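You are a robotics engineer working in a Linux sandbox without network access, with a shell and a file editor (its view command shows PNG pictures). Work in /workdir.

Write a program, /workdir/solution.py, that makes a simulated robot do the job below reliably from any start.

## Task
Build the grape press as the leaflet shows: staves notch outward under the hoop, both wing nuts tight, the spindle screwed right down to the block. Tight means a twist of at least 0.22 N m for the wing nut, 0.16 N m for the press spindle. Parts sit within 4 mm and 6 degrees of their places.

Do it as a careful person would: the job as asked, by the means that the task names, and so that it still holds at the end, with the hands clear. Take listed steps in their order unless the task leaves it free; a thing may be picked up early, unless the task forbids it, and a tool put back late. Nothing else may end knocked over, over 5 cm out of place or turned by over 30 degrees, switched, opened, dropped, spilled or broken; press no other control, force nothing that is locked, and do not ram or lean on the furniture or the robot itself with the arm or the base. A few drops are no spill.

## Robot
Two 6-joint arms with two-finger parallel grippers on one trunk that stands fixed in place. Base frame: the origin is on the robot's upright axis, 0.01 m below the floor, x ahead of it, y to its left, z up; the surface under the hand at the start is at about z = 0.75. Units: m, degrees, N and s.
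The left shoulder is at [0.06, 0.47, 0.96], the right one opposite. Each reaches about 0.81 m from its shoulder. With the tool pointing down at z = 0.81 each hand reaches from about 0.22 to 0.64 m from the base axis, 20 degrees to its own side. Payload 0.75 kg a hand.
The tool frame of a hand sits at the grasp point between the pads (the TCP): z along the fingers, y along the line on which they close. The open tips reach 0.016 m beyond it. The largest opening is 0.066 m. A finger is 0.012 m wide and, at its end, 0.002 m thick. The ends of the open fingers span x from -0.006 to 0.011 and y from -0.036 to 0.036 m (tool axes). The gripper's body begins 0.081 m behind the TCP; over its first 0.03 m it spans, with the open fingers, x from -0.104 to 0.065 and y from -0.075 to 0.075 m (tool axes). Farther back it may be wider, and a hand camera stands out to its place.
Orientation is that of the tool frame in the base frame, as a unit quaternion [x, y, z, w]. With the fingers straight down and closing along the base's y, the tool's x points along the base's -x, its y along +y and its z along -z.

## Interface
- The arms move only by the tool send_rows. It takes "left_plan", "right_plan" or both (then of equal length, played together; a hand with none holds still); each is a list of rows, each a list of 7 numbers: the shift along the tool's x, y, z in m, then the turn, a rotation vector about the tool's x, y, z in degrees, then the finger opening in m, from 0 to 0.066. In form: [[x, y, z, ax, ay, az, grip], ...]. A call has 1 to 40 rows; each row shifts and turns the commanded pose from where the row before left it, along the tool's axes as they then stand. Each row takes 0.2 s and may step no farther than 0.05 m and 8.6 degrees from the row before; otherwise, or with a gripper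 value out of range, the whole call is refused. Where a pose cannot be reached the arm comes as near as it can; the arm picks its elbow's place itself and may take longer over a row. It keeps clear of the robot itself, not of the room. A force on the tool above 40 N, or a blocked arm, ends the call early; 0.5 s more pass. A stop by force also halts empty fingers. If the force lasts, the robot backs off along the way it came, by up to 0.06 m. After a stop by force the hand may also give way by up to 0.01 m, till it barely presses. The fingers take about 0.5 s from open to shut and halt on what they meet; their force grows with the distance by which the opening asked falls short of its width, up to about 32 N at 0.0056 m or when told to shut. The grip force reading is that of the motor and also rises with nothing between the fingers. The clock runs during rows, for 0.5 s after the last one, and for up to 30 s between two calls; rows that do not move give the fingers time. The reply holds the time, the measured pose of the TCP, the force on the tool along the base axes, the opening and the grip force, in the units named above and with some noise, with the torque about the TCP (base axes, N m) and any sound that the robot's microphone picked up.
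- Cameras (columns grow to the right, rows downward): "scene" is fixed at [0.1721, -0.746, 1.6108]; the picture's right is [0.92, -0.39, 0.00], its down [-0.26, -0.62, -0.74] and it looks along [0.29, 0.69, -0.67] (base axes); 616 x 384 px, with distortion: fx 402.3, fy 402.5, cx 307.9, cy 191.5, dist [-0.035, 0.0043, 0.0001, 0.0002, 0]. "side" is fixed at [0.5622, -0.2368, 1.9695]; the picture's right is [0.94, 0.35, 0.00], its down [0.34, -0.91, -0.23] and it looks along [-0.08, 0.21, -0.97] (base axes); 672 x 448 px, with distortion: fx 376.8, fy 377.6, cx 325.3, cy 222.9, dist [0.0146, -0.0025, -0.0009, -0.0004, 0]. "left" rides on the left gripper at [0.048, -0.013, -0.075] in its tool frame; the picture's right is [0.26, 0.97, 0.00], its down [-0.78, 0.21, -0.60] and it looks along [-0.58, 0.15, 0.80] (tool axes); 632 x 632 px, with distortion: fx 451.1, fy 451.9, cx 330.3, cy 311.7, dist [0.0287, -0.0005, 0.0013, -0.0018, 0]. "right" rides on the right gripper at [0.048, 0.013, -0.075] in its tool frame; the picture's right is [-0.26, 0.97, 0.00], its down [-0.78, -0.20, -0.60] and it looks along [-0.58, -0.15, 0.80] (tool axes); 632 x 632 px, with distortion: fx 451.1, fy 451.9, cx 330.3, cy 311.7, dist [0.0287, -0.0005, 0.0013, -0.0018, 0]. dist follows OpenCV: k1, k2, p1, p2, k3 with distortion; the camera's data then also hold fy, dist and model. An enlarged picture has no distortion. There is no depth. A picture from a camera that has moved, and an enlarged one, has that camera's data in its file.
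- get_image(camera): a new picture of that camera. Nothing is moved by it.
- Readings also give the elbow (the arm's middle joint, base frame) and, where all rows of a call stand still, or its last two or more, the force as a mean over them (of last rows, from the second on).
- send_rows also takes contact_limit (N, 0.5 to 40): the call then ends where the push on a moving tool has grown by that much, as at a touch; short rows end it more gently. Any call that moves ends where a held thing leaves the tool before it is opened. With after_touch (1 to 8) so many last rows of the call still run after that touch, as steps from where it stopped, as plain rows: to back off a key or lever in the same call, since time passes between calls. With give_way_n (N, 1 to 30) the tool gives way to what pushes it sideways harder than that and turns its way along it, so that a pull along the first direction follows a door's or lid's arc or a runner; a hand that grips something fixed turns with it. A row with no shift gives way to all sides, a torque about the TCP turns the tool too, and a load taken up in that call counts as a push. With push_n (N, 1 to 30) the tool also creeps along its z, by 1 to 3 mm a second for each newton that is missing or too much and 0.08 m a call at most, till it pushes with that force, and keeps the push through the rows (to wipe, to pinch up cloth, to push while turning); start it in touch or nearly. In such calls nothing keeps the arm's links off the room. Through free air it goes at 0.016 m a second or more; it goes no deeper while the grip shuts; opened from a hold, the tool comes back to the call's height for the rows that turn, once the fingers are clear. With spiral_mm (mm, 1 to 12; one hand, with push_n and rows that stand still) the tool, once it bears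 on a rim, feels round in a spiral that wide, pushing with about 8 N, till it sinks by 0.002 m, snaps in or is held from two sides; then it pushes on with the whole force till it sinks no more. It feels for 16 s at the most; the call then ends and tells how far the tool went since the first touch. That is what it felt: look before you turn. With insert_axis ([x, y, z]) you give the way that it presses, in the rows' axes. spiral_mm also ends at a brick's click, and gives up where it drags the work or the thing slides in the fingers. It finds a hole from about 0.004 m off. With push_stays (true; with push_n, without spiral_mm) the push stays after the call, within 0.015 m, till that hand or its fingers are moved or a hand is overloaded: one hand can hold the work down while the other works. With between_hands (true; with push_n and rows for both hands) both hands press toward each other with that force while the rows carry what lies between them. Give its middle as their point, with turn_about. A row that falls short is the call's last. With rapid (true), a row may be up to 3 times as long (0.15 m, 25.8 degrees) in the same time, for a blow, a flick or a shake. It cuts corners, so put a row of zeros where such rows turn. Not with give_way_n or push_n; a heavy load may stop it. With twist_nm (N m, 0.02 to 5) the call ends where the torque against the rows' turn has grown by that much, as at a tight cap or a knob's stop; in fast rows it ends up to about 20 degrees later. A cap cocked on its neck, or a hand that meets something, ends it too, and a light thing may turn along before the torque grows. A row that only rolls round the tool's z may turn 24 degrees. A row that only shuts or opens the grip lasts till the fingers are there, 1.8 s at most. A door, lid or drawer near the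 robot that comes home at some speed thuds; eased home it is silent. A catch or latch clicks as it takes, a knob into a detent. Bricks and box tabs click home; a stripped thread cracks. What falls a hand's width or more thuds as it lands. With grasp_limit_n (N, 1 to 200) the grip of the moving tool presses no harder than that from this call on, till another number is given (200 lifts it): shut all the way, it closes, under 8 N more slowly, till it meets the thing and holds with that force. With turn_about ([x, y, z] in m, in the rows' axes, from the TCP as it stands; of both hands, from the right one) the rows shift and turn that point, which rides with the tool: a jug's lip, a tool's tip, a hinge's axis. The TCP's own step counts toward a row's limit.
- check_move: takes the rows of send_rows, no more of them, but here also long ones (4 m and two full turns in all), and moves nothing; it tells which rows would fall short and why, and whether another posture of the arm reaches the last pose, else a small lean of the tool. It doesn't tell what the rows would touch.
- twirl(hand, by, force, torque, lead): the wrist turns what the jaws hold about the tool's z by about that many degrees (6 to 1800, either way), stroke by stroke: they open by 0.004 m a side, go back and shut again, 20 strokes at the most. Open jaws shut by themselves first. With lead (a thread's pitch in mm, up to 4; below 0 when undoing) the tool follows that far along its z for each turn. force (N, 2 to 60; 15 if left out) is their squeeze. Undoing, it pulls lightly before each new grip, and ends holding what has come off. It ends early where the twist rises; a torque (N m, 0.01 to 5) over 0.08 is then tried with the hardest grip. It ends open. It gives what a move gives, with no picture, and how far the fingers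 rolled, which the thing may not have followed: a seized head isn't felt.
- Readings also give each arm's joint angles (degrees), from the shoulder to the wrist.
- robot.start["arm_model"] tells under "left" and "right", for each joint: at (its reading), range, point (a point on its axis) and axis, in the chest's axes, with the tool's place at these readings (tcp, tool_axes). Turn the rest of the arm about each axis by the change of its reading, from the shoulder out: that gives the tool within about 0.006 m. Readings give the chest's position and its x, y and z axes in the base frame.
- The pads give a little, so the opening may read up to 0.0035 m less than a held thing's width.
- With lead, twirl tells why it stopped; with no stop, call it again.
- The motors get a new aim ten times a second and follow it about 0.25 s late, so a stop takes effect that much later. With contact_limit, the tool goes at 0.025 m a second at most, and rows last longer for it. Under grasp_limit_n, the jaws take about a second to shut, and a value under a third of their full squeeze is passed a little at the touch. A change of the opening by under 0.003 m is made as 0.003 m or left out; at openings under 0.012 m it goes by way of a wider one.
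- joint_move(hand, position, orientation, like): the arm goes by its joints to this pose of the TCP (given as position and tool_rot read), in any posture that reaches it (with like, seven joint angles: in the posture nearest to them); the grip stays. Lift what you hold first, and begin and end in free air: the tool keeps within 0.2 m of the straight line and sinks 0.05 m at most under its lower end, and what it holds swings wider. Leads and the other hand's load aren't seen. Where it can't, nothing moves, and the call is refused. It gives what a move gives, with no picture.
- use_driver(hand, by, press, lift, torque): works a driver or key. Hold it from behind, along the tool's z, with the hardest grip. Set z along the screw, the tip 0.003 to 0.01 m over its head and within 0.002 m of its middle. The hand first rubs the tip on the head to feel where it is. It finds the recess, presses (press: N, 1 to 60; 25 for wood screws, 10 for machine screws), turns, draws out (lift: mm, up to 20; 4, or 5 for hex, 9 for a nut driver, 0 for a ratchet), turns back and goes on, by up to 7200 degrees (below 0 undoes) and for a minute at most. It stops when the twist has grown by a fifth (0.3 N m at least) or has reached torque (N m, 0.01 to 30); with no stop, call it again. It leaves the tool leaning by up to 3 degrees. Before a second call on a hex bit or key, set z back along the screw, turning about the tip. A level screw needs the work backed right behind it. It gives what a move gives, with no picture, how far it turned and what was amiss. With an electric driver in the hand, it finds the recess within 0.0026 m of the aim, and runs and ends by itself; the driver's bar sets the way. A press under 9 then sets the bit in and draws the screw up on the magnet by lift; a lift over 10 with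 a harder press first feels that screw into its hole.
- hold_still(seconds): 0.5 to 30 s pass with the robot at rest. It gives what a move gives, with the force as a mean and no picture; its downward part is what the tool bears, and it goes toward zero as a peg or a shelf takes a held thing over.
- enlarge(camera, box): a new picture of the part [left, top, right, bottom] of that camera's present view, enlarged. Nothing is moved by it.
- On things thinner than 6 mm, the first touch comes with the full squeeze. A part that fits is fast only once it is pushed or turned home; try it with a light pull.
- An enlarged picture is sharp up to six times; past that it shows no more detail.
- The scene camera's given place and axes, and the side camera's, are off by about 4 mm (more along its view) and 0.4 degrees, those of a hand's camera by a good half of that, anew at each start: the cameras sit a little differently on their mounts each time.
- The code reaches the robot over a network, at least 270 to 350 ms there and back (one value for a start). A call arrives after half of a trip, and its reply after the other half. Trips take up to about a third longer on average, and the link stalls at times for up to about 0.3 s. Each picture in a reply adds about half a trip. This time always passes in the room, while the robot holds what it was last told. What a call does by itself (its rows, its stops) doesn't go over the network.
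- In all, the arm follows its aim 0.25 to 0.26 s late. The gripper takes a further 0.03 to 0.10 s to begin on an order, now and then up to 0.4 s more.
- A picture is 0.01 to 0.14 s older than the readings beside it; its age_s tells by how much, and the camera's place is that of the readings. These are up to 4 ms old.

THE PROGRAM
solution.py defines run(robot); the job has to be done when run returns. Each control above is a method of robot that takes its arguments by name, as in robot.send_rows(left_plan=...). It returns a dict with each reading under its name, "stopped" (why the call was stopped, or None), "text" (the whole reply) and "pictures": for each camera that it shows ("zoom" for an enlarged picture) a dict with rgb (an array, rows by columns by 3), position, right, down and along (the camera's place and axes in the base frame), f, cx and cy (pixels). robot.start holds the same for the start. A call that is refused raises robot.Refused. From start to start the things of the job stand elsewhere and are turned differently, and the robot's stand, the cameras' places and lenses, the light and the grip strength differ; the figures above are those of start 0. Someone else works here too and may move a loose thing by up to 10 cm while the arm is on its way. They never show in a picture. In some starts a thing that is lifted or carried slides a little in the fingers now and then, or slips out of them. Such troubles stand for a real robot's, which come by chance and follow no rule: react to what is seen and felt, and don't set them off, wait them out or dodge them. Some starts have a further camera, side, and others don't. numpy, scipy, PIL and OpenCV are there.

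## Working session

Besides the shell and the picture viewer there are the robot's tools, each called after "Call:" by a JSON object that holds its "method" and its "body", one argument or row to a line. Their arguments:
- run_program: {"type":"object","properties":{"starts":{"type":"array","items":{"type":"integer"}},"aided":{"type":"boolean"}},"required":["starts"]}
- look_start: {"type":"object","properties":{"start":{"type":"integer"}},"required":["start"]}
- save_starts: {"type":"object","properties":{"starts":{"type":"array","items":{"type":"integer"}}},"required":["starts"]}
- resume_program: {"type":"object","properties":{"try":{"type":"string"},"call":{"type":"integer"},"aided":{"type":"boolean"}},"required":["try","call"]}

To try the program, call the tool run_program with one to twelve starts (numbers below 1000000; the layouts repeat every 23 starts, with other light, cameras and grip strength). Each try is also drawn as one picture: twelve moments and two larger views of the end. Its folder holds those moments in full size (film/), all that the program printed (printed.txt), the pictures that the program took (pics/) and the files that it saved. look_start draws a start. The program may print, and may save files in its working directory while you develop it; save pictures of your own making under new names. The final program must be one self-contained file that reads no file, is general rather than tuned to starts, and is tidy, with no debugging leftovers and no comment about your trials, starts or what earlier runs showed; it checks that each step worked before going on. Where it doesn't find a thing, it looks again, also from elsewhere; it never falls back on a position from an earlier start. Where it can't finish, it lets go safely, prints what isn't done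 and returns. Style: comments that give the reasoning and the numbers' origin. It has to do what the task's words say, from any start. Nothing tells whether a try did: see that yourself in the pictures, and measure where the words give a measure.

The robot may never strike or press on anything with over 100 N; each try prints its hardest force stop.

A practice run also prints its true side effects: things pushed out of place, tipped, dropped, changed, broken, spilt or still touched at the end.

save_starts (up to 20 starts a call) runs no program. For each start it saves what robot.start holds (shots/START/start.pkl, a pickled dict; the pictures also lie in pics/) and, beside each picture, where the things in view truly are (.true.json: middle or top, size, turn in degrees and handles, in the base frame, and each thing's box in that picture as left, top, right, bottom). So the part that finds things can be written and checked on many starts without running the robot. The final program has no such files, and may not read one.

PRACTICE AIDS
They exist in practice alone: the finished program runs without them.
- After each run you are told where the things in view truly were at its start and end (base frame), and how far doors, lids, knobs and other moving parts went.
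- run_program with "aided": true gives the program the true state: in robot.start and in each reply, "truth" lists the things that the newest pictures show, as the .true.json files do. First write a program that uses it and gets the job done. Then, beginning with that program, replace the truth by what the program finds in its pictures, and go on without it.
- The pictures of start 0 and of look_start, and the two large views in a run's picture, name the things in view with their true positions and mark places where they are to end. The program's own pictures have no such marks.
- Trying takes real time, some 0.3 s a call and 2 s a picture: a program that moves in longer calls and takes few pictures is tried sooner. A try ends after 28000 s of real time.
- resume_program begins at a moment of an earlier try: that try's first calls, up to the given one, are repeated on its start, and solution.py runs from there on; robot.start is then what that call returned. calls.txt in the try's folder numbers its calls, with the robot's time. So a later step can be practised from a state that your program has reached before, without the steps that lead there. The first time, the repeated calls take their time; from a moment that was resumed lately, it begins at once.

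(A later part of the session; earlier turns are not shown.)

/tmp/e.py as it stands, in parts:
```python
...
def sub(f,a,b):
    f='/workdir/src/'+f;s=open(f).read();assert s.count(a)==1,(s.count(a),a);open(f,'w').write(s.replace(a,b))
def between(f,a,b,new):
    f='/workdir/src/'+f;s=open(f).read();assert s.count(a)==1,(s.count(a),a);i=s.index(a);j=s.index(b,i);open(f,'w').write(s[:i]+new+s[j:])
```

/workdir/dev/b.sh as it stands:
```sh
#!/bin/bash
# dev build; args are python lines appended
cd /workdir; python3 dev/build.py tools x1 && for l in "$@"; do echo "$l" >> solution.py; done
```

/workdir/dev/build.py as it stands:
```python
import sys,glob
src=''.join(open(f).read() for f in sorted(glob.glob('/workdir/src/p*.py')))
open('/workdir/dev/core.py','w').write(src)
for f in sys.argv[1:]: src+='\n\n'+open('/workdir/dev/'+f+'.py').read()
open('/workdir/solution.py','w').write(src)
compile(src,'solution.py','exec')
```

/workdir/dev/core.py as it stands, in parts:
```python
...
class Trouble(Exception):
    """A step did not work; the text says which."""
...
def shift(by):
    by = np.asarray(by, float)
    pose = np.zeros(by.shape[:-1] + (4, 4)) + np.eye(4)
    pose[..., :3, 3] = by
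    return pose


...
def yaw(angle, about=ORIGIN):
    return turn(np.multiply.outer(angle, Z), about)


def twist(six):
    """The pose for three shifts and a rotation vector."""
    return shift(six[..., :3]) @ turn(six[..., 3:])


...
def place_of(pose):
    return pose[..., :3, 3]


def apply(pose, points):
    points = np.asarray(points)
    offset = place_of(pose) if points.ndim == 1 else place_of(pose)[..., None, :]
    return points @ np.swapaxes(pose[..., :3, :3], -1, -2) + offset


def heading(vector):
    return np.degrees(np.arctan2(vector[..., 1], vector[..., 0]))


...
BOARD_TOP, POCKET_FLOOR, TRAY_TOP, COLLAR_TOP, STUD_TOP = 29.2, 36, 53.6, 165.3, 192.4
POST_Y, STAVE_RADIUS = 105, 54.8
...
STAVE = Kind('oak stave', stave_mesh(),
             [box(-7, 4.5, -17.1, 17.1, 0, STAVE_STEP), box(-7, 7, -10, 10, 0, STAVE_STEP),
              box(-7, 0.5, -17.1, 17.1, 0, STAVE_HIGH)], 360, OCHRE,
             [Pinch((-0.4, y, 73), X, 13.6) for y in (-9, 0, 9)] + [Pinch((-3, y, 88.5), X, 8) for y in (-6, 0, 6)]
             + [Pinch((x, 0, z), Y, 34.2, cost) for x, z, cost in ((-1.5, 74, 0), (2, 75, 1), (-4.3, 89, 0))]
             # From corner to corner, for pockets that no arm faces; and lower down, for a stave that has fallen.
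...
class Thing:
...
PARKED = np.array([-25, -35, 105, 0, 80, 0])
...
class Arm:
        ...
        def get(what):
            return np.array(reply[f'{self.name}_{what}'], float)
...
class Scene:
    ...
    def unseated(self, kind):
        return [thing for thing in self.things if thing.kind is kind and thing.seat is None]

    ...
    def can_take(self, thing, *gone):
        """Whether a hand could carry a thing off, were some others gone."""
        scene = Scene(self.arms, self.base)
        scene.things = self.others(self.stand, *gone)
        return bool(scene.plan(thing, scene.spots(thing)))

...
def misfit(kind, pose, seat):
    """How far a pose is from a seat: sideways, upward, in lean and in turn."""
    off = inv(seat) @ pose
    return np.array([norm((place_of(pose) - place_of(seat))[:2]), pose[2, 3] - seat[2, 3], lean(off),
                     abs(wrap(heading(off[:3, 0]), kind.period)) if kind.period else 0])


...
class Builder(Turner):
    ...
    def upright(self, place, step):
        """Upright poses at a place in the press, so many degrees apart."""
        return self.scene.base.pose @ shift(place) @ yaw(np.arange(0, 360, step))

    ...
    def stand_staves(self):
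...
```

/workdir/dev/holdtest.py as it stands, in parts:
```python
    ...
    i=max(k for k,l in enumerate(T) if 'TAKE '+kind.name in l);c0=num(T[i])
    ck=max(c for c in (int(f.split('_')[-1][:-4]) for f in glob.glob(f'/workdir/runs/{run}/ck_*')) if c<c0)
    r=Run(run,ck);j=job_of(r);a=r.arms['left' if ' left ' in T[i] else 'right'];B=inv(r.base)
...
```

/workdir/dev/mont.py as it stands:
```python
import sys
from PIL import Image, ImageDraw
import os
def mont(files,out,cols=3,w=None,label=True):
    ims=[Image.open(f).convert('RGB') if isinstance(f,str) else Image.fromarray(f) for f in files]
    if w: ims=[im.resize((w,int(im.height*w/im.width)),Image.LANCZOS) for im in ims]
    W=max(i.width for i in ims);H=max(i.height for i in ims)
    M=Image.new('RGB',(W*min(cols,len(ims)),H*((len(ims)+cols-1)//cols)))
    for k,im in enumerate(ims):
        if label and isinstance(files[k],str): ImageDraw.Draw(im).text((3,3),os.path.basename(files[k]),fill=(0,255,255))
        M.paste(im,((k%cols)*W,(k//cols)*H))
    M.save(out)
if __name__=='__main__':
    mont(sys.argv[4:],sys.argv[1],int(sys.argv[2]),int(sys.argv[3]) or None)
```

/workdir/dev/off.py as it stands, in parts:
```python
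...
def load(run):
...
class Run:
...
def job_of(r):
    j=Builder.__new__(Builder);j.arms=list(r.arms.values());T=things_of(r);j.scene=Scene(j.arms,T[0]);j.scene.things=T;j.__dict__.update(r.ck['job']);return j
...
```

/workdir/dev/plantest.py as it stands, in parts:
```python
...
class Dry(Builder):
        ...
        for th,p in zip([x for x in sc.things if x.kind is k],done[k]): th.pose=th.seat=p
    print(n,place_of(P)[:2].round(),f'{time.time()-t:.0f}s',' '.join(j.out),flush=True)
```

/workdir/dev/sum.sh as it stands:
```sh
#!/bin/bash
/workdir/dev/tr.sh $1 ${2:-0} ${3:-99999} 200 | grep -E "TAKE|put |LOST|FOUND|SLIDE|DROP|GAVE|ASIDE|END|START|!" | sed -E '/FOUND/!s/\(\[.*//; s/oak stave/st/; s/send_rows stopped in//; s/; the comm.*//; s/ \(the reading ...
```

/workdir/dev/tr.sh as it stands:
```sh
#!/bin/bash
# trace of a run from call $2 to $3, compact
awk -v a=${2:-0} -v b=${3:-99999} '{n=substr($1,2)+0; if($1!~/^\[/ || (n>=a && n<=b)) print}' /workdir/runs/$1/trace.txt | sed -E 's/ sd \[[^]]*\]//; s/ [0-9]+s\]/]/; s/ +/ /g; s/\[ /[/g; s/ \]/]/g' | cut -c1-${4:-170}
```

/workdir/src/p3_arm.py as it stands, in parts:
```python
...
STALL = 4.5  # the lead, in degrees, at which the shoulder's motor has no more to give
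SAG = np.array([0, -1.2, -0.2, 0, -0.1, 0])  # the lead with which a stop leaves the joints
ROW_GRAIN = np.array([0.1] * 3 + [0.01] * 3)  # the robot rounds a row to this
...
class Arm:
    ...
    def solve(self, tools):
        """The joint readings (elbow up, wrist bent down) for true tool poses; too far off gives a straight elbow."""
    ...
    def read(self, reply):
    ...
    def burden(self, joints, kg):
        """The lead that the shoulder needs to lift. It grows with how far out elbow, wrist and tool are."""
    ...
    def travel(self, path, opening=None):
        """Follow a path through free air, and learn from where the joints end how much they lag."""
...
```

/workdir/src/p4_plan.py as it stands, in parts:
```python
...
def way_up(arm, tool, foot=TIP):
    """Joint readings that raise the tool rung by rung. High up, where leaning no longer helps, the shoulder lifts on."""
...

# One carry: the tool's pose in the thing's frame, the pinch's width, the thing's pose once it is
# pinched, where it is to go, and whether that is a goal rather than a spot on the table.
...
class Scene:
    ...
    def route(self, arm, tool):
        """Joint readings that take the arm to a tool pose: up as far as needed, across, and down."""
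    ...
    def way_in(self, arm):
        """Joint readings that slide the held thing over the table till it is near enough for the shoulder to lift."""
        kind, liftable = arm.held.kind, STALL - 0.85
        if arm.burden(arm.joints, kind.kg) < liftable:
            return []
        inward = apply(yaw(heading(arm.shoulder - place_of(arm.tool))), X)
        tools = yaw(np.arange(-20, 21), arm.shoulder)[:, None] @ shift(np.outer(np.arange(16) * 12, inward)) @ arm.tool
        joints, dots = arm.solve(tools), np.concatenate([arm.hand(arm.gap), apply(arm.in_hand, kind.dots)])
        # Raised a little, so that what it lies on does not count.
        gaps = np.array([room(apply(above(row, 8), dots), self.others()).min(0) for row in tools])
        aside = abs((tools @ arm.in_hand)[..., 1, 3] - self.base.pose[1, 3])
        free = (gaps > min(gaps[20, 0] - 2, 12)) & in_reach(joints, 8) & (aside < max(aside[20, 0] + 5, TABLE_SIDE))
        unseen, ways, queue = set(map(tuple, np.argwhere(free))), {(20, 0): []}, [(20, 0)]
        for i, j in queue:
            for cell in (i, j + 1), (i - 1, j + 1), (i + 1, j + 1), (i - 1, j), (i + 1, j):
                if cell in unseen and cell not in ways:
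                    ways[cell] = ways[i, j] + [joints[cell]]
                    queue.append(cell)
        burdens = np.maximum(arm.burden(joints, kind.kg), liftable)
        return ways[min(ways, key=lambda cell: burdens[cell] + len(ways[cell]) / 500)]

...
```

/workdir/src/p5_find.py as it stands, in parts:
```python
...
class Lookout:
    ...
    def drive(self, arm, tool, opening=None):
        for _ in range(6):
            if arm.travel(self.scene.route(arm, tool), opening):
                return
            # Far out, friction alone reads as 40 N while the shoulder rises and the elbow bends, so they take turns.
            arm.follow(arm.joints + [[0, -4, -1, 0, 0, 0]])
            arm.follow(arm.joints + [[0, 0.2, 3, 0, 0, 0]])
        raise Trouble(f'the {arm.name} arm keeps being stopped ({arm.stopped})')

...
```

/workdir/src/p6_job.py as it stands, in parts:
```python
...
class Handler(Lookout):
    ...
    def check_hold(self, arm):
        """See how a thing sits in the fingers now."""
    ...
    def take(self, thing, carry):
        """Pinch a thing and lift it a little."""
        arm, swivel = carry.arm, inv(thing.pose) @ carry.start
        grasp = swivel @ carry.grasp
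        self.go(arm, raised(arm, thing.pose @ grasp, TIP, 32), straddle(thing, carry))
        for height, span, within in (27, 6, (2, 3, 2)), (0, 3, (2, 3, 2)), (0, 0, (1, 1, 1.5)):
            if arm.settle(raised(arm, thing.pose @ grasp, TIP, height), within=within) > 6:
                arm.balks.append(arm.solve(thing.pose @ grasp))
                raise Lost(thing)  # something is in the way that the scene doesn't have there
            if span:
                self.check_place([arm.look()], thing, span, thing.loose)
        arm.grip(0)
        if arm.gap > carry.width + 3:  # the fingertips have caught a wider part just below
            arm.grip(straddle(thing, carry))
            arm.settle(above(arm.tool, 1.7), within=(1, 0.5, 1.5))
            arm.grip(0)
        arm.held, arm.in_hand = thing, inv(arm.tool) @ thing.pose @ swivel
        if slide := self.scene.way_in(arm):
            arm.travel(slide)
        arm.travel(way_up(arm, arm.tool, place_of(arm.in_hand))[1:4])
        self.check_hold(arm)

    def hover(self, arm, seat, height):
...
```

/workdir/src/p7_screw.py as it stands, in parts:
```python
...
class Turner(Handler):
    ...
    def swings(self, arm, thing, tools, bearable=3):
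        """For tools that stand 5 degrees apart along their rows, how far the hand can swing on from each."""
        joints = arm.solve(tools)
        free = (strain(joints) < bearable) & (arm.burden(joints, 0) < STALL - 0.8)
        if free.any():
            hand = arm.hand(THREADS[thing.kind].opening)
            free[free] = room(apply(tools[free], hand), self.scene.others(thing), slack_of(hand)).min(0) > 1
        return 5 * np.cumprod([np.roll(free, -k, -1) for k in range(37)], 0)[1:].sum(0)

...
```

```bash
cd /workdir && cat > dev/t1.py <<'EOF'
from off import *
for f in sorted(glob.glob('/workdir/runs/04[0-9]_*/log.pkl')+glob.glob('/workdir/runs/050_*/log.pkl')):
    L=pickle.load(open(f,'rb'));out=[]
    for n,k,q,i in L:
        if q.get('stopped') and 'force' in q['stopped']:
            h='left' if 'left_plan' in k else 'right';j=q[h+'_joint angles']
            out.append(f"{i}:s{j[1]:.0f}e{j[3]:.0f}z{q[h+'_position'][2]*1000-745:.0f}{'H%.0f'%(q[h+'_finger_gap']*1000) if k[h+'_plan'][-1][6]==0 else ''}")
    if out: print(f[14:-8],' '.join(out))
EOF
dev/py t1.py
```

```text
041_start15 259:s62e40z128H34 265:s62e40z132H34 266:s61e42z127H34
044_start28 650:s66e50z29H32 651:s66e50z31H32 653:s66e49z30H32 654:s66e49z29H32 1016:s43e50z206H17
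045_start36 1175:s33e73z227H50
045_start99 188:s66e30z149H34
050_start34 795:s59e61z26H32 797:s59e61z26H32 798:s58e61z27H32 799:s58e62z27H32 800:s58e62z27H32 801:s58e62z28H32
050_start38 236:s61e41z140H34
050_start41 1347:s33e71z234H50
050_start42 203:s56e35z144H7 204:s55e36z145H7
```

```bash
cd /workdir && cat > /tmp/a.py <<'EOF'
exec(open('/tmp/e.py').read())
between('p5_find.py',"        for _ in range(6):\n            if arm.travel(self.scene.route","        raise Trouble(f'the {arm.name} arm keeps",
'''        for _ in range(6):  # near a straight elbow, the joints' friction alone can stop a call
            if arm.travel(self.scene.route(arm, tool), opening):
                return
''')
sub('p3_arm.py',"SAG = np.array(","LIFTABLE = STALL - 0.85  # up to this lead it lifts readily\nSAG = np.array(")
sub('p4_plan.py','''        kind, liftable = arm.held.kind, STALL - 0.85
        if arm.burden(arm.joints, kind.kg) < liftable:
            return []
        inward = apply(yaw(heading(arm.shoulder - place_of(arm.tool))), X)
        tools = yaw(np.arange(-20, 21), arm.shoulder)[:, None] @ shift(np.outer(np.arange(16) * 12, inward)) @ arm.tool
''','''        kind = arm.held.kind
        if arm.burden(arm.joints, kind.kg) < LIFTABLE:
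            return []
        tools = yaw(np.arange(-20, 21), arm.shoulder)[:, None] @ drawn_in(arm, np.arange(16) * 12)
''')
sub('p4_plan.py',"arm.burden(joints, kind.kg), liftable)","arm.burden(joints, kind.kg), LIFTABLE)")
sub('p4_plan.py','''# One carry: the tool's pose''','''def drawn_in(arm, lengths):
    """Tool poses that are so much nearer to the shoulder than now, at the same height."""
    return shift(np.outer(lengths, apply(yaw(heading(arm.shoulder - place_of(arm.tool))), X))) @ arm.tool


# One carry: the tool's pose''')
sub('p6_job.py','''        arm.travel(way_up(arm, arm.tool, place_of(arm.in_hand))[1:4])
        self.check_hold(arm)
''','''        for _ in range(4):  # still too far out, the shoulder's friction reads as 40 N and stops the call
            if arm.travel(way_up(arm, arm.tool, place_of(arm.in_hand))[1:4]):
                break
            if arm.burden(arm.joints, thing.kind.kg) > LIFTABLE:
                arm.travel(arm.solve(drawn_in(arm, [5, 10])))
        self.check_hold(arm)
''')
sub('p7_screw.py',"STALL - 0.8)","LIFTABLE)")
EOF
python3 /tmp/a.py; dev/b.sh "HASTY=False" "STOP='press beam'"
```

```text
(no output)
```

Call:
{"method": "resume_program", "body": {
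  "try": "050_start34",
  "call": 625,
  "aided": true
}}

```text
start 34: the program ran to its end; ended at 1160 s after 6 calls; force stops 0; side effects: none; picture: runs/054_start34/film.png
truly, at the start (base frame, m): oak stave middle [0.37, 0.316, 0.788], turned -103.0 degrees; oak stave middle [0.459, 0.293, 0.788], turned 122.0 degrees; oak stave middle [0.373, 0.132, 0.788], turned -55.0 degrees; oak stave middle [0.545, 0.125, 0.788], turned 19.0 degrees; oak stave middle [0.585, 0.376, 0.788], turned -177.0 degrees; oak stave middle [0.589, 0.311, 0.788], turned -177.0 degrees; oak stave middle [0.593, 0.247, 0.788], turned -177.0 degrees; oak stave middle [0.612, 0.118, 0.788], turned -118.0 degrees; iron hoop middle [0.721, 0.313, 0.748], turned -8.0 degrees; pressing plate middle [0.411, -0.178, 0.761], turned -59.0 degrees; pressing block middle [0.635, -0.223, 0.783], turned -50.0 degrees; press beam middle [0.74, -0.252, 0.752], turned -83.0 degrees; wing nut middle [0.433, -0.38, 0.752], turned 152.0 degrees; wing nut middle [0.462, -0.45, 0.752], turned -63.0 degrees; press spindle middle [0.676, -0.371, 0.757], turned -56.0 degrees; copper coil middle [0.449, 1.012, 0.802], turned -87.0 degrees
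truly, at the end (base frame, m): oak stave middle [0.522, 0.004, 0.824], turned 138.0 degrees; oak stave middle [0.561, 0.021, 0.824], turned 93.0 degrees; oak stave middle [0.567, -0.088, 0.824], turned -86.0 degrees; oak stave middle [0.604, -0.07, 0.824], turned -42.0 degrees; oak stave middle [0.527, -0.074, 0.824], turned -132.0 degrees; oak stave middle [0.589, 0.311, 0.788], turned -177.0 degrees; oak stave middle [0.509, -0.036, 0.824], turned -177.0 degrees; oak stave middle [0.6, 0.008, 0.824], turned 49.0 degrees; iron hoop middle [0.721, 0.313, 0.748], turned -8.0 degrees; pressing plate middle [0.562, -0.032, 0.815], turned -14.0 degrees; pressing block middle [0.635, -0.223, 0.783], turned -50.0 degrees; press beam middle [0.74, -0.252, 0.752], turned -83.0 degrees; wing nut middle [0.433, -0.38, 0.752], turned 152.0 degrees; wing nut middle [0.462, -0.45, 0.752], turned -63.0 degrees; press spindle middle [0.676, -0.371, 0.757], turned -56.0 degrees
resume 050_start34/ck_625 1117.0
Stopped: no hand can get at the oak stave. Not done: the staves, the hoop, the block, the beam, the wing nuts, the spindle.
```

```bash
cd /workdir && python3 dev/build.py && cat > dev/t1.py <<'EOF'
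from off import *
r=Run('050_start34',625);j=job_of(r);sc=j.scene
for a,x in zip(j.arms,r.ck['arms']): a.joints=PARKED+0.;a.balks=x.get('balks',[]);print(a.balks)
th=sc.unseated(STAVE)[0];pockets=j.upright(POCKET_FLOOR*Z,45)@shift(STAVE_RADIUS*X);g=Thing(STAVE,pockets[0])
S={round(heading((inv(r.base)@t.seat)[:3,0])/45)%8:t for t in sc.things if t.kind is STAVE and t.seat is not None}
print(sc.can_take(th),sc.can_take(g),{k:sc.can_take(t) for k,t in S.items()})
for gone in [1],[7],[1,7],[5],[6],[5,6],[2],[3],list(S): print(gone,sc.can_take(g,*[S[k] for k in gone]))
for k in(1,7,5,6): print(k,misfit(STAVE,S[k].pose,S[k].seat))
EOF
dev/py t1.py
```

```text
[array([ 49.18,  58.39,  49.6 , -40.95,  11.04,  35.74])]
[]
True False {6: True, 7: False, 1: False, 2: True, 3: True, 5: True, 4: True}
[1] False
[7] False
[1, 7] True
[5] False
[6] False
[5, 6] False
[2] False
[3] False
[6, 7, 1, 2, 3, 5, 4] True
1 [0.6  0.15 0.44 0.21]
7 [0.28 1.05 1.78 1.13]
5 [0.89 0.17 0.4  0.11]
6 [ 0.64 -0.21  0.48  0.07]
```

```bash
cd /workdir && cat > dev/drytest.py <<'EOF'
"drytest.py RUN... : dry run of the staves from the plate's checkpoint, with staves seated a little askew"
from plantest import *
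for run in sys.argv[1:]:
    ck=sorted(int(f.split('_')[-1][:-4]) for f in glob.glob(f'/workdir/runs/{run}/ck_*'))[1]
    r=Run(run,ck);b=job_of(r);j=Dry.__new__(Dry);j.__dict__.update(b.__dict__,out=[],fall=0);rng=np.random.default_rng(1);t=time.time()
    for a in j.arms: a.joints=PARKED+0.
    def put(arm,seat,depth):
        Dry.put(j,arm,seat,depth)
        if depth: arm.held.pose=seat@twist(rng.normal(size=6)*[.4,.4,.4,.7,.7,.7])
        return True
    j.put=put;pc=j.scene.pocket_costs
    def pcs(p): c=pc(p);print(c[0].round());return c
    j.scene.pocket_costs=pcs
    try: j.stand_staves()
    except Trouble as e: j.out.append('**'+str(e))
    print(run,f'{time.time()-t:.0f}s',' '.join(j.out),flush=True)
EOF
(dev/py drytest.py 050_start34 050_start38 050_start41 >/tmp/o1 2>&1 & dev/py drytest.py 050_start42 050_start43 050_start44 > /tmp/o2 2>&1; wait; cat /tmp/o1 /tmp/o2)
```

```text
[3912.   11.  145. 3934.   63.   23. 3925.    0.]
050_start34 47s stL34=7[E38] stL8> stR34=1 stL14> stR34=0 stR8=6 stL14=5 stL34=3 stL34=2 stL8=4
[3902.   72.  194. 3935. 3946.   96. 3924.    0.]
050_start38 102s stL8> stL34=7[E41] stR34=5 stL34=3 stL34=4 stL34> stR34=1 stL14> stR34=0[E42] stL34=2[E48] stL14> stR8=6
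[ 9.  1. 23. 28. 41. 11. 12.  0.]
050_start41 98s stL34=7 stL34> stR8=6 stL14> stR34=1 stL14> stR34=0 stL14=5 stL34=3 stL34=2 stL34> stR8=4
[ 0. 33. 11. 21. 30.  7.  3. 22.]
050_start42 69s stR34=0 stL14> stR34=1 stL34=7[E45] stL14> stR8=6 stL14=5 stL34=3 stL34=2 stL8=4[E49]
[18. 11. 26. 42. 45. 22. 20.  0.]
050_start43 101s stL36>[e50] stR34=1 stR36=7[e49] stL34> stR34=0 stL8> stR8=6 stL14=5 stL34=3 stL34> stR8=4 stL34=2
[58.  0. 65. 12. 16.  8.  0.  0.]
050_start44 82s stR8=6 stL8=5 stL8> stR8=7 stL14> stR34=1 stL8> stR34=0 stL14=2 stL34=3 stL34> stR8=4
```

```bash
cd /workdir && dev/b.sh "HASTY=False" "SKIP=True" "NOSIDE=.3"; df -h /workdir | tail -1
```

```text
/dev/vda        252G   16G   66G  20% /
```

Call:
{"method": "run_program", "body": {
  "starts": [46,47,48,51,52,53,57],
  "aided": true
}}

```text
start 46: the program ran to its end; ended at 2414 s after 1069 calls; force stops 0; side effects: none; picture: runs/055_start46/film.png
truly, at the start (base frame, m): oak stave middle [0.621, 0.494, 0.796], turned -146.0 degrees; oak stave middle [0.477, 0.391, 0.796], turned 177.0 degrees; oak stave middle [0.474, 0.326, 0.796], turned 177.0 degrees; oak stave middle [0.386, 0.227, 0.796], turned 55.0 degrees; oak stave middle [0.746, 0.49, 0.796], turned 73.0 degrees; oak stave middle [0.567, 0.386, 0.796], turned 177.0 degrees; oak stave middle [0.563, 0.321, 0.796], turned 177.0 degrees; oak stave middle [0.668, 0.208, 0.796], turned 56.0 degrees; iron hoop middle [0.693, 0.353, 0.756], turned -82.0 degrees; pressing plate middle [0.325, -0.058, 0.769], turned -65.0 degrees; pressing block middle [0.529, -0.184, 0.791], turned -65.0 degrees; press beam middle [0.641, -0.332, 0.76], turned -85.0 degrees; wing nut middle [0.303, -0.242, 0.76], turned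 141.0 degrees; wing nut middle [0.401, -0.303, 0.76], turned 139.0 degrees; press spindle middle [0.505, -0.289, 0.766], turned -140.0 degrees
truly, at the end (base frame, m): oak stave middle [0.467, 0.087, 0.832], turned 132.0 degrees; oak stave middle [0.559, 0.043, 0.832], turned -2.0 degrees; oak stave middle [0.507, 0.101, 0.832], turned 88.0 degrees; oak stave middle [0.541, 0.006, 0.832], turned -48.0 degrees; oak stave middle [0.449, 0.049, 0.832], turned 178.0 degrees; oak stave middle [0.545, 0.083, 0.832], turned 43.0 degrees; oak stave middle [0.501, -0.008, 0.832], turned -93.0 degrees; oak stave middle [0.463, 0.01, 0.832], turned -138.0 degrees; iron hoop middle [0.505, 0.046, 0.873], turned -93.0 degrees; pressing plate middle [0.505, 0.046, 0.823], turned -55.0 degrees; pressing block middle [0.506, 0.046, 0.857], turned -146.0 degrees; press beam middle [0.505, 0.047, 0.925], turned -93.0 degrees; wing nut middle [0.509, 0.151, 0.941], turned -12.0 degrees; wing nut middle [0.498, -0.058, 0.941], turned -110.0 degrees; press spindle middle [0.505, 0.047, 0.942], turned -93.0 degrees
no side camera
The press is built.

start 47: the program ran to its end; ended at 3084 s after 1404 calls; force stops 0; side effects: none; picture: runs/055_start47/film.png
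truly, at the start (base frame, m): oak stave middle [0.326, 0.436, 0.794], turned -163.0 degrees; oak stave middle [0.276, 0.226, 0.794], turned -103.0 degrees; oak stave middle [0.365, 0.233, 0.794], turned 142.0 degrees; oak stave middle [0.452, 0.187, 0.794], turned -168.0 degrees; oak stave middle [0.461, 0.479, 0.794], turned -45.0 degrees; oak stave middle [0.571, 0.313, 0.794], turned -179.0 degrees; oak stave middle [0.572, 0.248, 0.794], turned -179.0 degrees; oak stave middle [0.573, 0.183, 0.794], turned -179.0 degrees; iron hoop middle [0.707, 0.293, 0.753], turned -30.0 degrees; pressing plate middle [0.462, -0.225, 0.767], turned 104.0 degrees; pressing block middle [0.626, -0.189, 0.789], turned -120.0 degrees; press beam middle [0.709, -0.31, 0.757], turned 92.0 degrees; wing nut middle [0.555, -0.256, 0.758], turned 44.0 degrees; wing nut middle [0.404, -0.383, 0.758], turned -72.0 degrees; press spindle middle [0.563, -0.331, 0.764], turned 27.0 degrees
truly, at the end (base frame, m): oak stave middle [0.53, 0.025, 0.83], turned 90.0 degrees; oak stave middle [0.57, -0.068, 0.83], turned -44.0 degrees; oak stave middle [0.494, -0.069, 0.83], turned -135.0 degrees; oak stave middle [0.586, -0.029, 0.83], turned 1.0 degrees; oak stave middle [0.478, -0.031, 0.83], turned -179.0 degrees; oak stave middle [0.492, 0.008, 0.83], turned 136.0 degrees; oak stave middle [0.57, 0.01, 0.83], turned 47.0 degrees; oak stave middle [0.532, -0.085, 0.83], turned -90.0 degrees; iron hoop middle [0.533, -0.03, 0.871], turned -89.0 degrees; pressing plate middle [0.533, -0.029, 0.821], turned 169.0 degrees; pressing block middle [0.533, -0.029, 0.855], turned -120.0 degrees; press beam middle [0.532, -0.029, 0.922], turned 91.0 degrees; wing nut middle [0.53, 0.075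, 0.939], turned -13.0 degrees; wing nut middle [0.533, -0.135, 0.939], turned 75.0 degrees; press spindle middle [0.532, -0.029, 0.939], turned -38.0 degrees
lost oak stave 308
lost iron hoop 720
lost press spindle 988
The press is built.

start 48: the program ran to its end; ended at 3024 s after 1377 calls; force stops 1, the hardest at 40 N; side effects: none; picture: runs/055_start48/film.png
truly, at the start (base frame, m): oak stave middle [0.515, 0.287, 0.784], turned -28.0 degrees; oak stave middle [0.347, 0.28, 0.784], turned -132.0 degrees; oak stave middle [0.386, 0.158, 0.784], turned -136.0 degrees; oak stave middle [0.378, 0.058, 0.784], turned 10.0 degrees; oak stave middle [0.508, 0.395, 0.784], turned 32.0 degrees; oak stave middle [0.627, 0.202, 0.784], turned 173.0 degrees; oak stave middle [0.619, 0.138, 0.784], turned 173.0 degrees; oak stave middle [0.612, 0.073, 0.784], turned 173.0 degrees; iron hoop middle [0.75, 0.184, 0.744], turned -9.0 degrees; pressing plate middle [0.534, -0.617, 0.757], turned -76.0 degrees; pressing block middle [0.685, -0.336, 0.779], turned 119.0 degrees; press beam middle [0.766, -0.444, 0.748], turned -173.0 degrees; wing nut middle [0.446, -0.361, 0.748], turned -158.0 degrees; wing nut middle [0.405, -0.468, 0.748], turned -60.0 degrees; press spindle middle [0.522, -0.45, 0.754], turned -178.0 degrees; copper coil middle [0.611, 0.917, 0.798], turned -97.0 degrees
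truly, at the end (base frame, m): oak stave middle [0.02, 0.168, 0.053], turned 168.0 degrees; oak stave middle [0.508, -0.089, 0.82], turned 127.0 degrees; oak stave middle [0.488, -0.126, 0.82], turned 173.0 degrees; oak stave middle [0.536, -0.187, 0.82], turned -97.0 degrees; oak stave middle [0.499, -0.166, 0.82], turned -142.0 degrees; oak stave middle [0.597, -0.138, 0.82], turned -7.0 degrees; oak stave middle [0.577, -0.176, 0.82], turned -52.0 degrees; oak stave middle [0.548, -0.077, 0.82], turned 84.0 degrees; iron hoop middle [0.543, -0.132, 0.861], turned -97.0 degrees; pressing plate middle [0.542, -0.131, 0.811], turned -125.0 degrees; pressing block middle [0.542, -0.131, 0.845], turned 123.0 degrees; press beam middle [0.542, -0.132, 0.913], turned -97.0 degrees; wing nut middle [0.554, -0.028, 0.929], turned -123.0 degrees; wing nut middle [0.53, -0.237, 0.929], turned 28.0 degrees; press spindle middle [0.542, -0.132, 0.929], turned -97.0 degrees
lost oak stave 370
gave up 434 dev: not found on the table
lost pressing block 738
The press is built.

start 51: the program ran to its end; ended at 2584 s after 1162 calls; force stops 5, the hardest at 40 N; side effects: none; picture: runs/055_start51/film.png
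truly, at the start (base frame, m): oak stave middle [0.367, 0.458, 0.78], turned -58.0 degrees; oak stave middle [0.38, 0.334, 0.78], turned -149.0 degrees; oak stave middle [0.415, 0.368, 0.78], turned -174.0 degrees; oak stave middle [0.443, 0.25, 0.78], turned -3.0 degrees; oak stave middle [0.55, 0.543, 0.78], turned -33.0 degrees; oak stave middle [0.497, 0.443, 0.78], turned -174.0 degrees; oak stave middle [0.505, 0.378, 0.78], turned -174.0 degrees; oak stave middle [0.512, 0.314, 0.78], turned -174.0 degrees; iron hoop middle [0.604, 0.369, 0.739], turned 4.0 degrees; pressing plate middle [0.367, -0.197, 0.753], turned -122.0 degrees; pressing block middle [0.471, -0.127, 0.775], turned 112.0 degrees; press beam middle [0.718, -0.265, 0.743], turned 102.0 degrees; wing nut middle [0.501, -0.259, 0.744], turned 79.0 degrees; wing nut middle [0.405, -0.368, 0.744], turned -159.0 degrees; press spindle middle [0.606, -0.197, 0.75], turned 149.0 degrees
truly, at the end (base frame, m): oak stave middle [0.535, 0.063, 0.816], turned -38.0 degrees; oak stave middle [0.437, 0.091, 0.816], turned -174.0 degrees; oak stave middle [0.485, 0.152, 0.816], turned 97.0 degrees; oak stave middle [0.526, 0.141, 0.816], turned 52.0 degrees; oak stave middle [0.498, 0.043, 0.816], turned -83.0 degrees; oak stave middle [0.546, 0.104, 0.816], turned 5.0 degrees; oak stave middle [0.457, 0.055, 0.816], turned -129.0 degrees; oak stave middle [0.449, 0.131, 0.816], turned 142.0 degrees; iron hoop middle [0.493, 0.097, 0.857], turned 96.0 degrees; pressing plate middle [0.493, 0.098, 0.807], turned -46.0 degrees; pressing block middle [0.493, 0.098, 0.841], turned 127.0 degrees; press beam middle [0.492, 0.099, 0.908], turned 96.0 degrees; wing nut middle [0.503, -0.007, 0.925],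 turned 66.0 degrees; wing nut middle [0.479, 0.202, 0.925], turned 33.0 degrees; press spindle middle [0.492, 0.099, 0.925], turned -104.0 degrees
lost press spindle 466
lost pressing block 548
The press is built.

start 52: the program ran to its end; ended at 1196 s after 662 calls; force stops 16, the hardest at 48 N; side effects: none; picture: runs/055_start52/film.png
truly, at the start (base frame, m): oak stave middle [0.565, 0.461, 0.778], turned 142.0 degrees; oak stave middle [0.534, 0.35, 0.778], turned 173.0 degrees; oak stave middle [0.46, 0.227, 0.778], turned -103.0 degrees; oak stave middle [0.36, 0.279, 0.778], turned -77.0 degrees; oak stave middle [0.696, 0.428, 0.778], turned 88.0 degrees; oak stave middle [0.623, 0.339, 0.778], turned 173.0 degrees; oak stave middle [0.615, 0.275, 0.778], turned 173.0 degrees; oak stave middle [0.608, 0.21, 0.778], turned 173.0 degrees; iron hoop middle [0.731, 0.258, 0.737], turned -22.0 degrees; pressing plate middle [0.478, -0.26, 0.751], turned 88.0 degrees; pressing block middle [0.395, -0.146, 0.773], turned 119.0 degrees; press beam middle [0.408, -0.508, 0.741], turned 153.0 degrees; wing nut middle [0.504, -0.182, 0.742], turned -22.0 degrees; wing nut middle [0.365, -0.237, 0.742], turned 8.0 degrees; press spindle middle [0.585, -0.308, 0.748], turned -74.0 degrees
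truly, at the end (base frame, m): oak stave middle [0.592, -0.002, 0.814], turned -7.0 degrees; oak stave middle [0.58, 0.038, 0.814], turned 38.0 degrees; oak stave middle [0.571, -0.039, 0.814], turned -52.0 degrees; oak stave middle [0.531, -0.05, 0.814], turned -97.0 degrees; oak stave middle [0.544, 0.059, 0.814], turned 83.0 degrees; oak stave middle [0.483, 0.013, 0.829], turned 169.0 degrees; oak stave middle [0.494, -0.029, 0.814], turned -142.0 degrees; oak stave middle [0.502, 0.05, 0.814], turned 128.0 degrees; iron hoop middle [0.404, 0.136, 0.737], turned -34.0 degrees; pressing plate middle [0.537, 0.005, 0.805], turned -9.0 degrees; pressing block middle [0.395, -0.146, 0.773], turned 119.0 degrees; press beam middle [0.408, -0.508, 0.741], turned 153.0 degrees; wing nut middle [0.504, -0.182, 0.742], turned -22.0 degrees; wing nut middle [0.365, -0.237, 0.742], turned 8.0 degrees; press spindle middle [0.585, -0.308, 0.748], turned -74.0 degrees
lost oak stave 230
lost oak stave 254
lost oak stave 401
gave up 631 the left arm keeps being stopped (stopped in row 6 (left hand): the force on the tool passed its limit at 43 N (the readings are from after the stop); the commanded pose is now the measured one)
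Stopped: the left arm keeps being stopped (stopped in row 6 (left hand): the force on the tool passed its limit at 45 N (the readings are from after the stop); the commanded pose is now the measured one). Not done: the hoop, the block, the beam, the wing nuts, the spindle.

start 53: the program ran to its end; ended at 2839 s after 1271 calls; force stops 0; side effects: none; picture: runs/055_start53/film.png
truly, at the start (base frame, m): oak stave middle [0.452, 0.487, 0.781], turned 104.0 degrees; oak stave middle [0.49, 0.352, 0.781], turned 179.0 degrees; oak stave middle [0.49, 0.287, 0.781], turned 179.0 degrees; oak stave middle [0.489, 0.234, 0.781], turned -179.0 degrees; oak stave middle [0.686, 0.447, 0.781], turned 121.0 degrees; oak stave middle [0.58, 0.351, 0.781], turned 179.0 degrees; oak stave middle [0.58, 0.286, 0.781], turned 179.0 degrees; oak stave middle [0.687, 0.113, 0.781], turned -120.0 degrees; iron hoop middle [0.714, 0.331, 0.741], turned 102.0 degrees; pressing plate middle [0.314, -0.241, 0.754], turned -77.0 degrees; pressing block middle [0.507, -0.231, 0.776], turned 133.0 degrees; press beam middle [0.647, -0.303, 0.745], turned -86.0 degrees; wing nut middle [0.403, -0.327, 0.745], turned -109.0 degrees; wing nut middle [0.418, -0.442, 0.745], turned -54.0 degrees; press spindle middle [0.539, -0.342, 0.751], turned 134.0 degrees
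truly, at the end (base frame, m): oak stave middle [0.586, 0.008, 0.818], turned -1.0 degrees; oak stave middle [0.571, 0.047, 0.818], turned 45.0 degrees; oak stave middle [0.57, -0.031, 0.818], turned -46.0 degrees; oak stave middle [0.494, 0.047, 0.818], turned 135.0 degrees; oak stave middle [0.533, 0.063, 0.818], turned 91.0 degrees; oak stave middle [0.531, -0.046, 0.818], turned -91.0 degrees; oak stave middle [0.493, -0.03, 0.818], turned -136.0 degrees; oak stave middle [0.478, 0.009, 0.818], turned 179.0 degrees; iron hoop middle [0.534, 0.007, 0.858], turned 89.0 degrees; pressing plate middle [0.532, 0.011, 0.809], turned 164.0 degrees; pressing block middle [0.533, 0.011, 0.842], turned 40.0 degrees; press beam middle [0.533, 0.01, 0.91], turned -91.0 degrees; wing nut middle [0.533, 0.114, 0.926], turned 162.0 degrees; wing nut middle [0.53, -0.096, 0.926], turned 72.0 degrees; press spindle middle [0.533, 0.01, 0.927], turned -100.0 degrees
lost iron hoop 573
The press is built.

start 57: the program ran to its end; ended at 2895 s after 1314 calls; force stops 3, the hardest at 40 N; side effects: none; picture: runs/055_start57/film.png
truly, at the start (base frame, m): oak stave middle [0.37, 0.316, 0.779], turned -103.0 degrees; oak stave middle [0.459, 0.293, 0.779], turned 122.0 degrees; oak stave middle [0.373, 0.132, 0.779], turned -55.0 degrees; oak stave middle [0.545, 0.125, 0.779], turned 19.0 degrees; oak stave middle [0.585, 0.376, 0.779], turned -177.0 degrees; oak stave middle [0.589, 0.311, 0.779], turned -177.0 degrees; oak stave middle [0.593, 0.247, 0.779], turned -177.0 degrees; oak stave middle [0.612, 0.118, 0.779], turned -118.0 degrees; iron hoop middle [0.721, 0.313, 0.739], turned -8.0 degrees; pressing plate middle [0.411,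 -0.178, 0.752], turned -59.0 degrees; pressing block middle [0.635, -0.223, 0.774], turned -50.0 degrees; press beam middle [0.74, -0.252, 0.743], turned -83.0 degrees; wing nut middle [0.433, -0.38, 0.743], turned 152.0 degrees; wing nut middle [0.462, -0.45, 0.743], turned -63.0 degrees; press spindle middle [0.676, -0.371, 0.749], turned -56.0 degrees; copper coil middle [0.449, 1.012, 0.793], turned -87.0 degrees
truly, at the end (base frame, m): oak stave middle [0.523, 0.003, 0.815], turned 138.0 degrees; oak stave middle [0.561, 0.022, 0.815], turned 93.0 degrees; oak stave middle [0.618, -0.03, 0.815], turned 3.0 degrees; oak stave middle [0.604, -0.07, 0.815], turned -42.0 degrees; oak stave middle [0.527, -0.074, 0.815], turned -132.0 degrees; oak stave middle [0.508, -0.036, 0.815], turned -178.0 degrees; oak stave middle [0.567, -0.087, 0.815], turned -87.0 degrees; oak stave middle [0.6, 0.008, 0.815], turned 48.0 degrees; iron hoop middle [0.564, -0.033, 0.856], turned -87.0 degrees; pressing plate middle [0.566, -0.033, 0.806], turned -10.0 degrees; pressing block middle [0.566, -0.033, 0.84], turned -101.0 degrees; press beam middle [0.564, -0.033, 0.908], turned -87.0 degrees; wing nut middle [0.558, 0.072, 0.924], turned 161.0 degrees; wing nut middle [0.57, -0.138, 0.924], turned 47.0 degrees; press spindle middle [0.564, -0.033, 0.924], turned 173.0 degrees
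The press is built.
```

```bash
cd /workdir; dev/sum.sh 055_start48 0 440; dev/tr.sh 055_start48 340 372 170
```

```text
[106] pressing plate right 24 swivel 0 [0. 0. 28.] tilt 30 cost 0.3 final True at [49.7 -482.1 0.4 0.1 4.2]  >10
[138] st right 8.0 swivel 0 [-3. -6. 88.5] tilt 30 cost 0.4 final True at [-185. 169.5 -0.3 0.1 16.9]  >23
[183] st right 34.2 swivel 0 [-4.3 0. 89.] tilt 53 cost 4.3 final True at [-189.2 269. 0.6 0.6 -129.3]  >20
[225] st left 34.2 swivel 0 [-1.5 0. 74.] tilt 45 cost 8.5 final True at [-241.9 385.5 0.1 0.4 -124.4]  >24
[269] st left 8.0 swivel 0 [-3. -6. 88.5] tilt 30 cost 8.6 final False at [-94.6 519.2 -0.7 0. 38.6] 
[295] st right 8.0 swivel 0 [-3. 6. 88.5] tilt 30 cost 0.3 final True at [-264.3 89.5 -0.6 0.1 66.8]  >17
[334] st left 8.0 swivel 0 [-3. -6. 88.5] tilt 30 cost 8.6 final False at [-75.1 412.4 -1.3 0.3 -21.1] 
[361] st right 34.2 swivel 0 [-4.3 0. 89.] tilt 30 cost 0.3 final True at [-263.7 89.9 0.4 0.2 111.7] 
[370] ! send_rows heard: thud, thud | stopped in row 12 (right hand): the held thing left the tool
[370] LOST st [-206.8 93.1 159.7 1.9 100.5] ['put', 'hover', 'drive', 'travel', 'follow', 'send']
[434] GAVE UP dev: not found on the table
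[440] st left 34.2 swivel 0 [-4.3 0. 89.] tilt 30 cost 8.7 final False at [43.8 342.5 0.3 0.2 -180.] 
[342] settle 0.8 3 [0.8 -0.1 0.1 0.2 -0.5 0.2] q [9.9 39.8 77.9 32.3 72.9 -116.5]
[343] grip 0 gap 7.0
[345] check_hold sup 0.66 n 165 [-0.1 0.5 -0.3 -0.2 -0.3 -0.6]
[345] check_hold sup 0.69 n 164 [0.5 0.6 0.4 -0.2 -0.4 -0.8]
[348] settle 0.9 2 [0.1 -0.9 0.1 0. 0. 0.1] q [74.2 42.4 69.1 -28.4 70.5 102.1]
[349] check_hold sup 0.75 n 190 [0.4 0.1 0.4 -0.2 -0. -0.4]
[349] check_hold sup 0.74 n 190 [0.5 0.2 0.7 -0.2 0.3 -0.5]
[350] settle 0.8 1 [-0.3 -0.6 -0.3 0.1 0.2 0.1] q [74.1 43.2 69.8 -28.5 69. 102.3]
[351] lower [-1.2 -0.3 -0.7 -0.3 0. -0.1]
[352] check_hold sup 0.71 n 194 [-0.1 0.1 -0.7 -0.8 -1.1 0.1]
[352] check_hold sup 0.73 n 190 [-0.1 0. -0.9 -0.8 -1.4 0.2]
[354] grip 22.5 gap 22.1
[361] inspected oak stave [-263.7 89.9 0.4 0.2 111.7]
[361] TAKE oak stave right 34.2 swivel 0 [-4.3 0. 89.] tilt 30 cost 0.3 final True at [-263.7 89.9 0.4 0.2 111.7] ([0.29, -0.011, 0.784], 105.0, 0, [0.737, 0.832])
[363] settle 1.7 1 [0.8 -0.3 1.4 -0.1 -0.1 0.3] q [53.4 25.6 97.3 36.4 42.4 -78.5]
[364] check_place sup 0.80 n 121 [-0.1 0.8 0.3 -0. -0.1 0.2]
[365] settle 1.3 1 [0.3 -1.2 -0.5 -0. 0.1 0.2] q [53.4 28.7 98.5 39.5 39.1 -82.6]
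[366] check_place sup 0.88 n 170 [-0.1 -0.4 -0.2 -0. 0. 0.3]
[366] settle 0.9 0 [0.4 -0.8 -0.3 -0. 0. -0.1] q [53.4 28.7 98.5 39.5 39.1 -82.6]
[367] grip 0 gap 33.9
[369] check_hold sup 0.87 n 134 [-0.2 -0.6 0.2 -0.3 0.3 0.3]
[369] check_hold sup 0.88 n 133 [-0.2 -0.6 0.3 -0.3 0.5 0.4]
[369] PUT oak stave [38.7 38.7 36. 0. 45.] gap 33.9
[370] ! send_rows heard: thud, thud | stopped in row 12 (right hand): the held thing left the tool; the commanded pose is now the measured one
[370] LOST oak stave [-206.8 93.1 159.7 1.9 100.5] ['put', 'hover', 'drive', 'travel', 'follow', 'send']
```

```bash
cd /workdir && dev/sum.sh 055_start52
```

```text
[106] pressing plate right 24 swivel 0 [0. 0. 28.] tilt 53 cost 1.2 final True at [-28.1 -269.4 -0. 0.2 5.7]  >13
[140] st left 34.2 swivel 0 [-4.3 0. 89.] tilt 45 cost 4.3 final True at [-103.9 212.1 0.5 0.2 -96.4]  >27
[186] st left 8.0 swivel 0 [-3. -6. 88.5] tilt 60 cost 11.0 final True at [-208.2 251.6 -0.2 0.1 -70.7]  >17
[222] st left 13.6 swivel 0 [-0.4 -9. 73.] tilt 30 cost 11.7 final False at [-45.3 341.8 -0.7 0.2 179.9] 
[230] !  row 5 (left hand): the held thing left the tool
[230] LOST st [-46.3 342.8 44.4 0.2 179.9] ['fetch', 'take', 'travel', 'follow', 'send']
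[242] FOUND st [-45. 350.9 -0.6 0.1 179.9] ([0.53, 0.35, 0.77], 173.0, 0, [0.73, 0.82])
[246] st left 13.6 swivel 0 [-0.4 -9. 73.] tilt 30 cost 11.7 final False at [-44.8 350.9 -0.5 0.1 -179.9] 
[254] !  row 5 (left hand): the held thing left the tool
[254] LOST st [-46.3 351.1 43.7 0.2 -179.9] ['fetch', 'take', 'travel', 'follow', 'send']
[266] FOUND st [-44.9 365.4 -0.6 0.1 179.8] ([0.53, 0.37, 0.77], 173.0, 0, [0.73, 0.82])
[270] st left 13.6 swivel 0 [-0.4 -9. 73.] tilt 30 cost 11.7 final False at [-45.3 365.3 -0.3 0. 180.] 
[293] st right 34.2 swivel 0 [-4.3 0. 89.] tilt 53 cost 3.3 final True at [-246.3 -27.7 -0.2 0.1 124.7]  >27
[342] st left 13.6 swivel 0 [-0.4 -9. 73.] tilt 30 cost 15.8 final False at [-27.3 457.5 -0.2 0.2 149.4] 
[364] st left 34.2 swivel 0 [-4.3 0. 89.] tilt 61 cost 7.5 final True at [-158.5 -18.8 0.1 0.6 -6.6]  >22
[401] LOST st [57.9 1.3 36.8 2.1 0.7] []
[414] FOUND st [56.4 0.4 35.7 0.7 -0.4] ([0.59, -0.00, 0.81], -7.0, 0, [0.76, 0.86])
[420] st left 13.6 swivel 0 [-0.4 -9. 73.] tilt 30 cost 2.1 final True at [45. 277.4 -0.3 0.1 179.]  >22
[462] st left 34.2 swivel 0 [-4.3 0. 89.] tilt 30 cost 0.4 final True at [44. 212.6 0. 0.2 -179.]  >22
[503] st left 8.0 swivel 0 [-3. 0. 88.5] tilt 30 cost 2.1 final True at [107.3 439.4 -1.2 0.3 94.5]  >24
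[550] st left 34.2 swivel 0 [-4.3 0. 89.] tilt 30 cost 2.4 final True at [44.3 342.8 0.2 0.2 -179.7]  >22
[590] iron hoop left 4.1 swivel 0 [48. 36.8 7.] tilt 38 cost 9.2 final False at [161.6 275.5 0.7 0.4 74.5] 
[613] iron hoop left 7.8 swivel 0 [73. 0. 7.] tilt 30 cost 0.3 final True at [-215.6 -27.2 1.1 0.2 51.3]  F F F F F F F
[631] ASIDE iron hoop F F F F F F
[637] ASIDE iron hoop F F F F
[662] END real 1334 cpu 245
```

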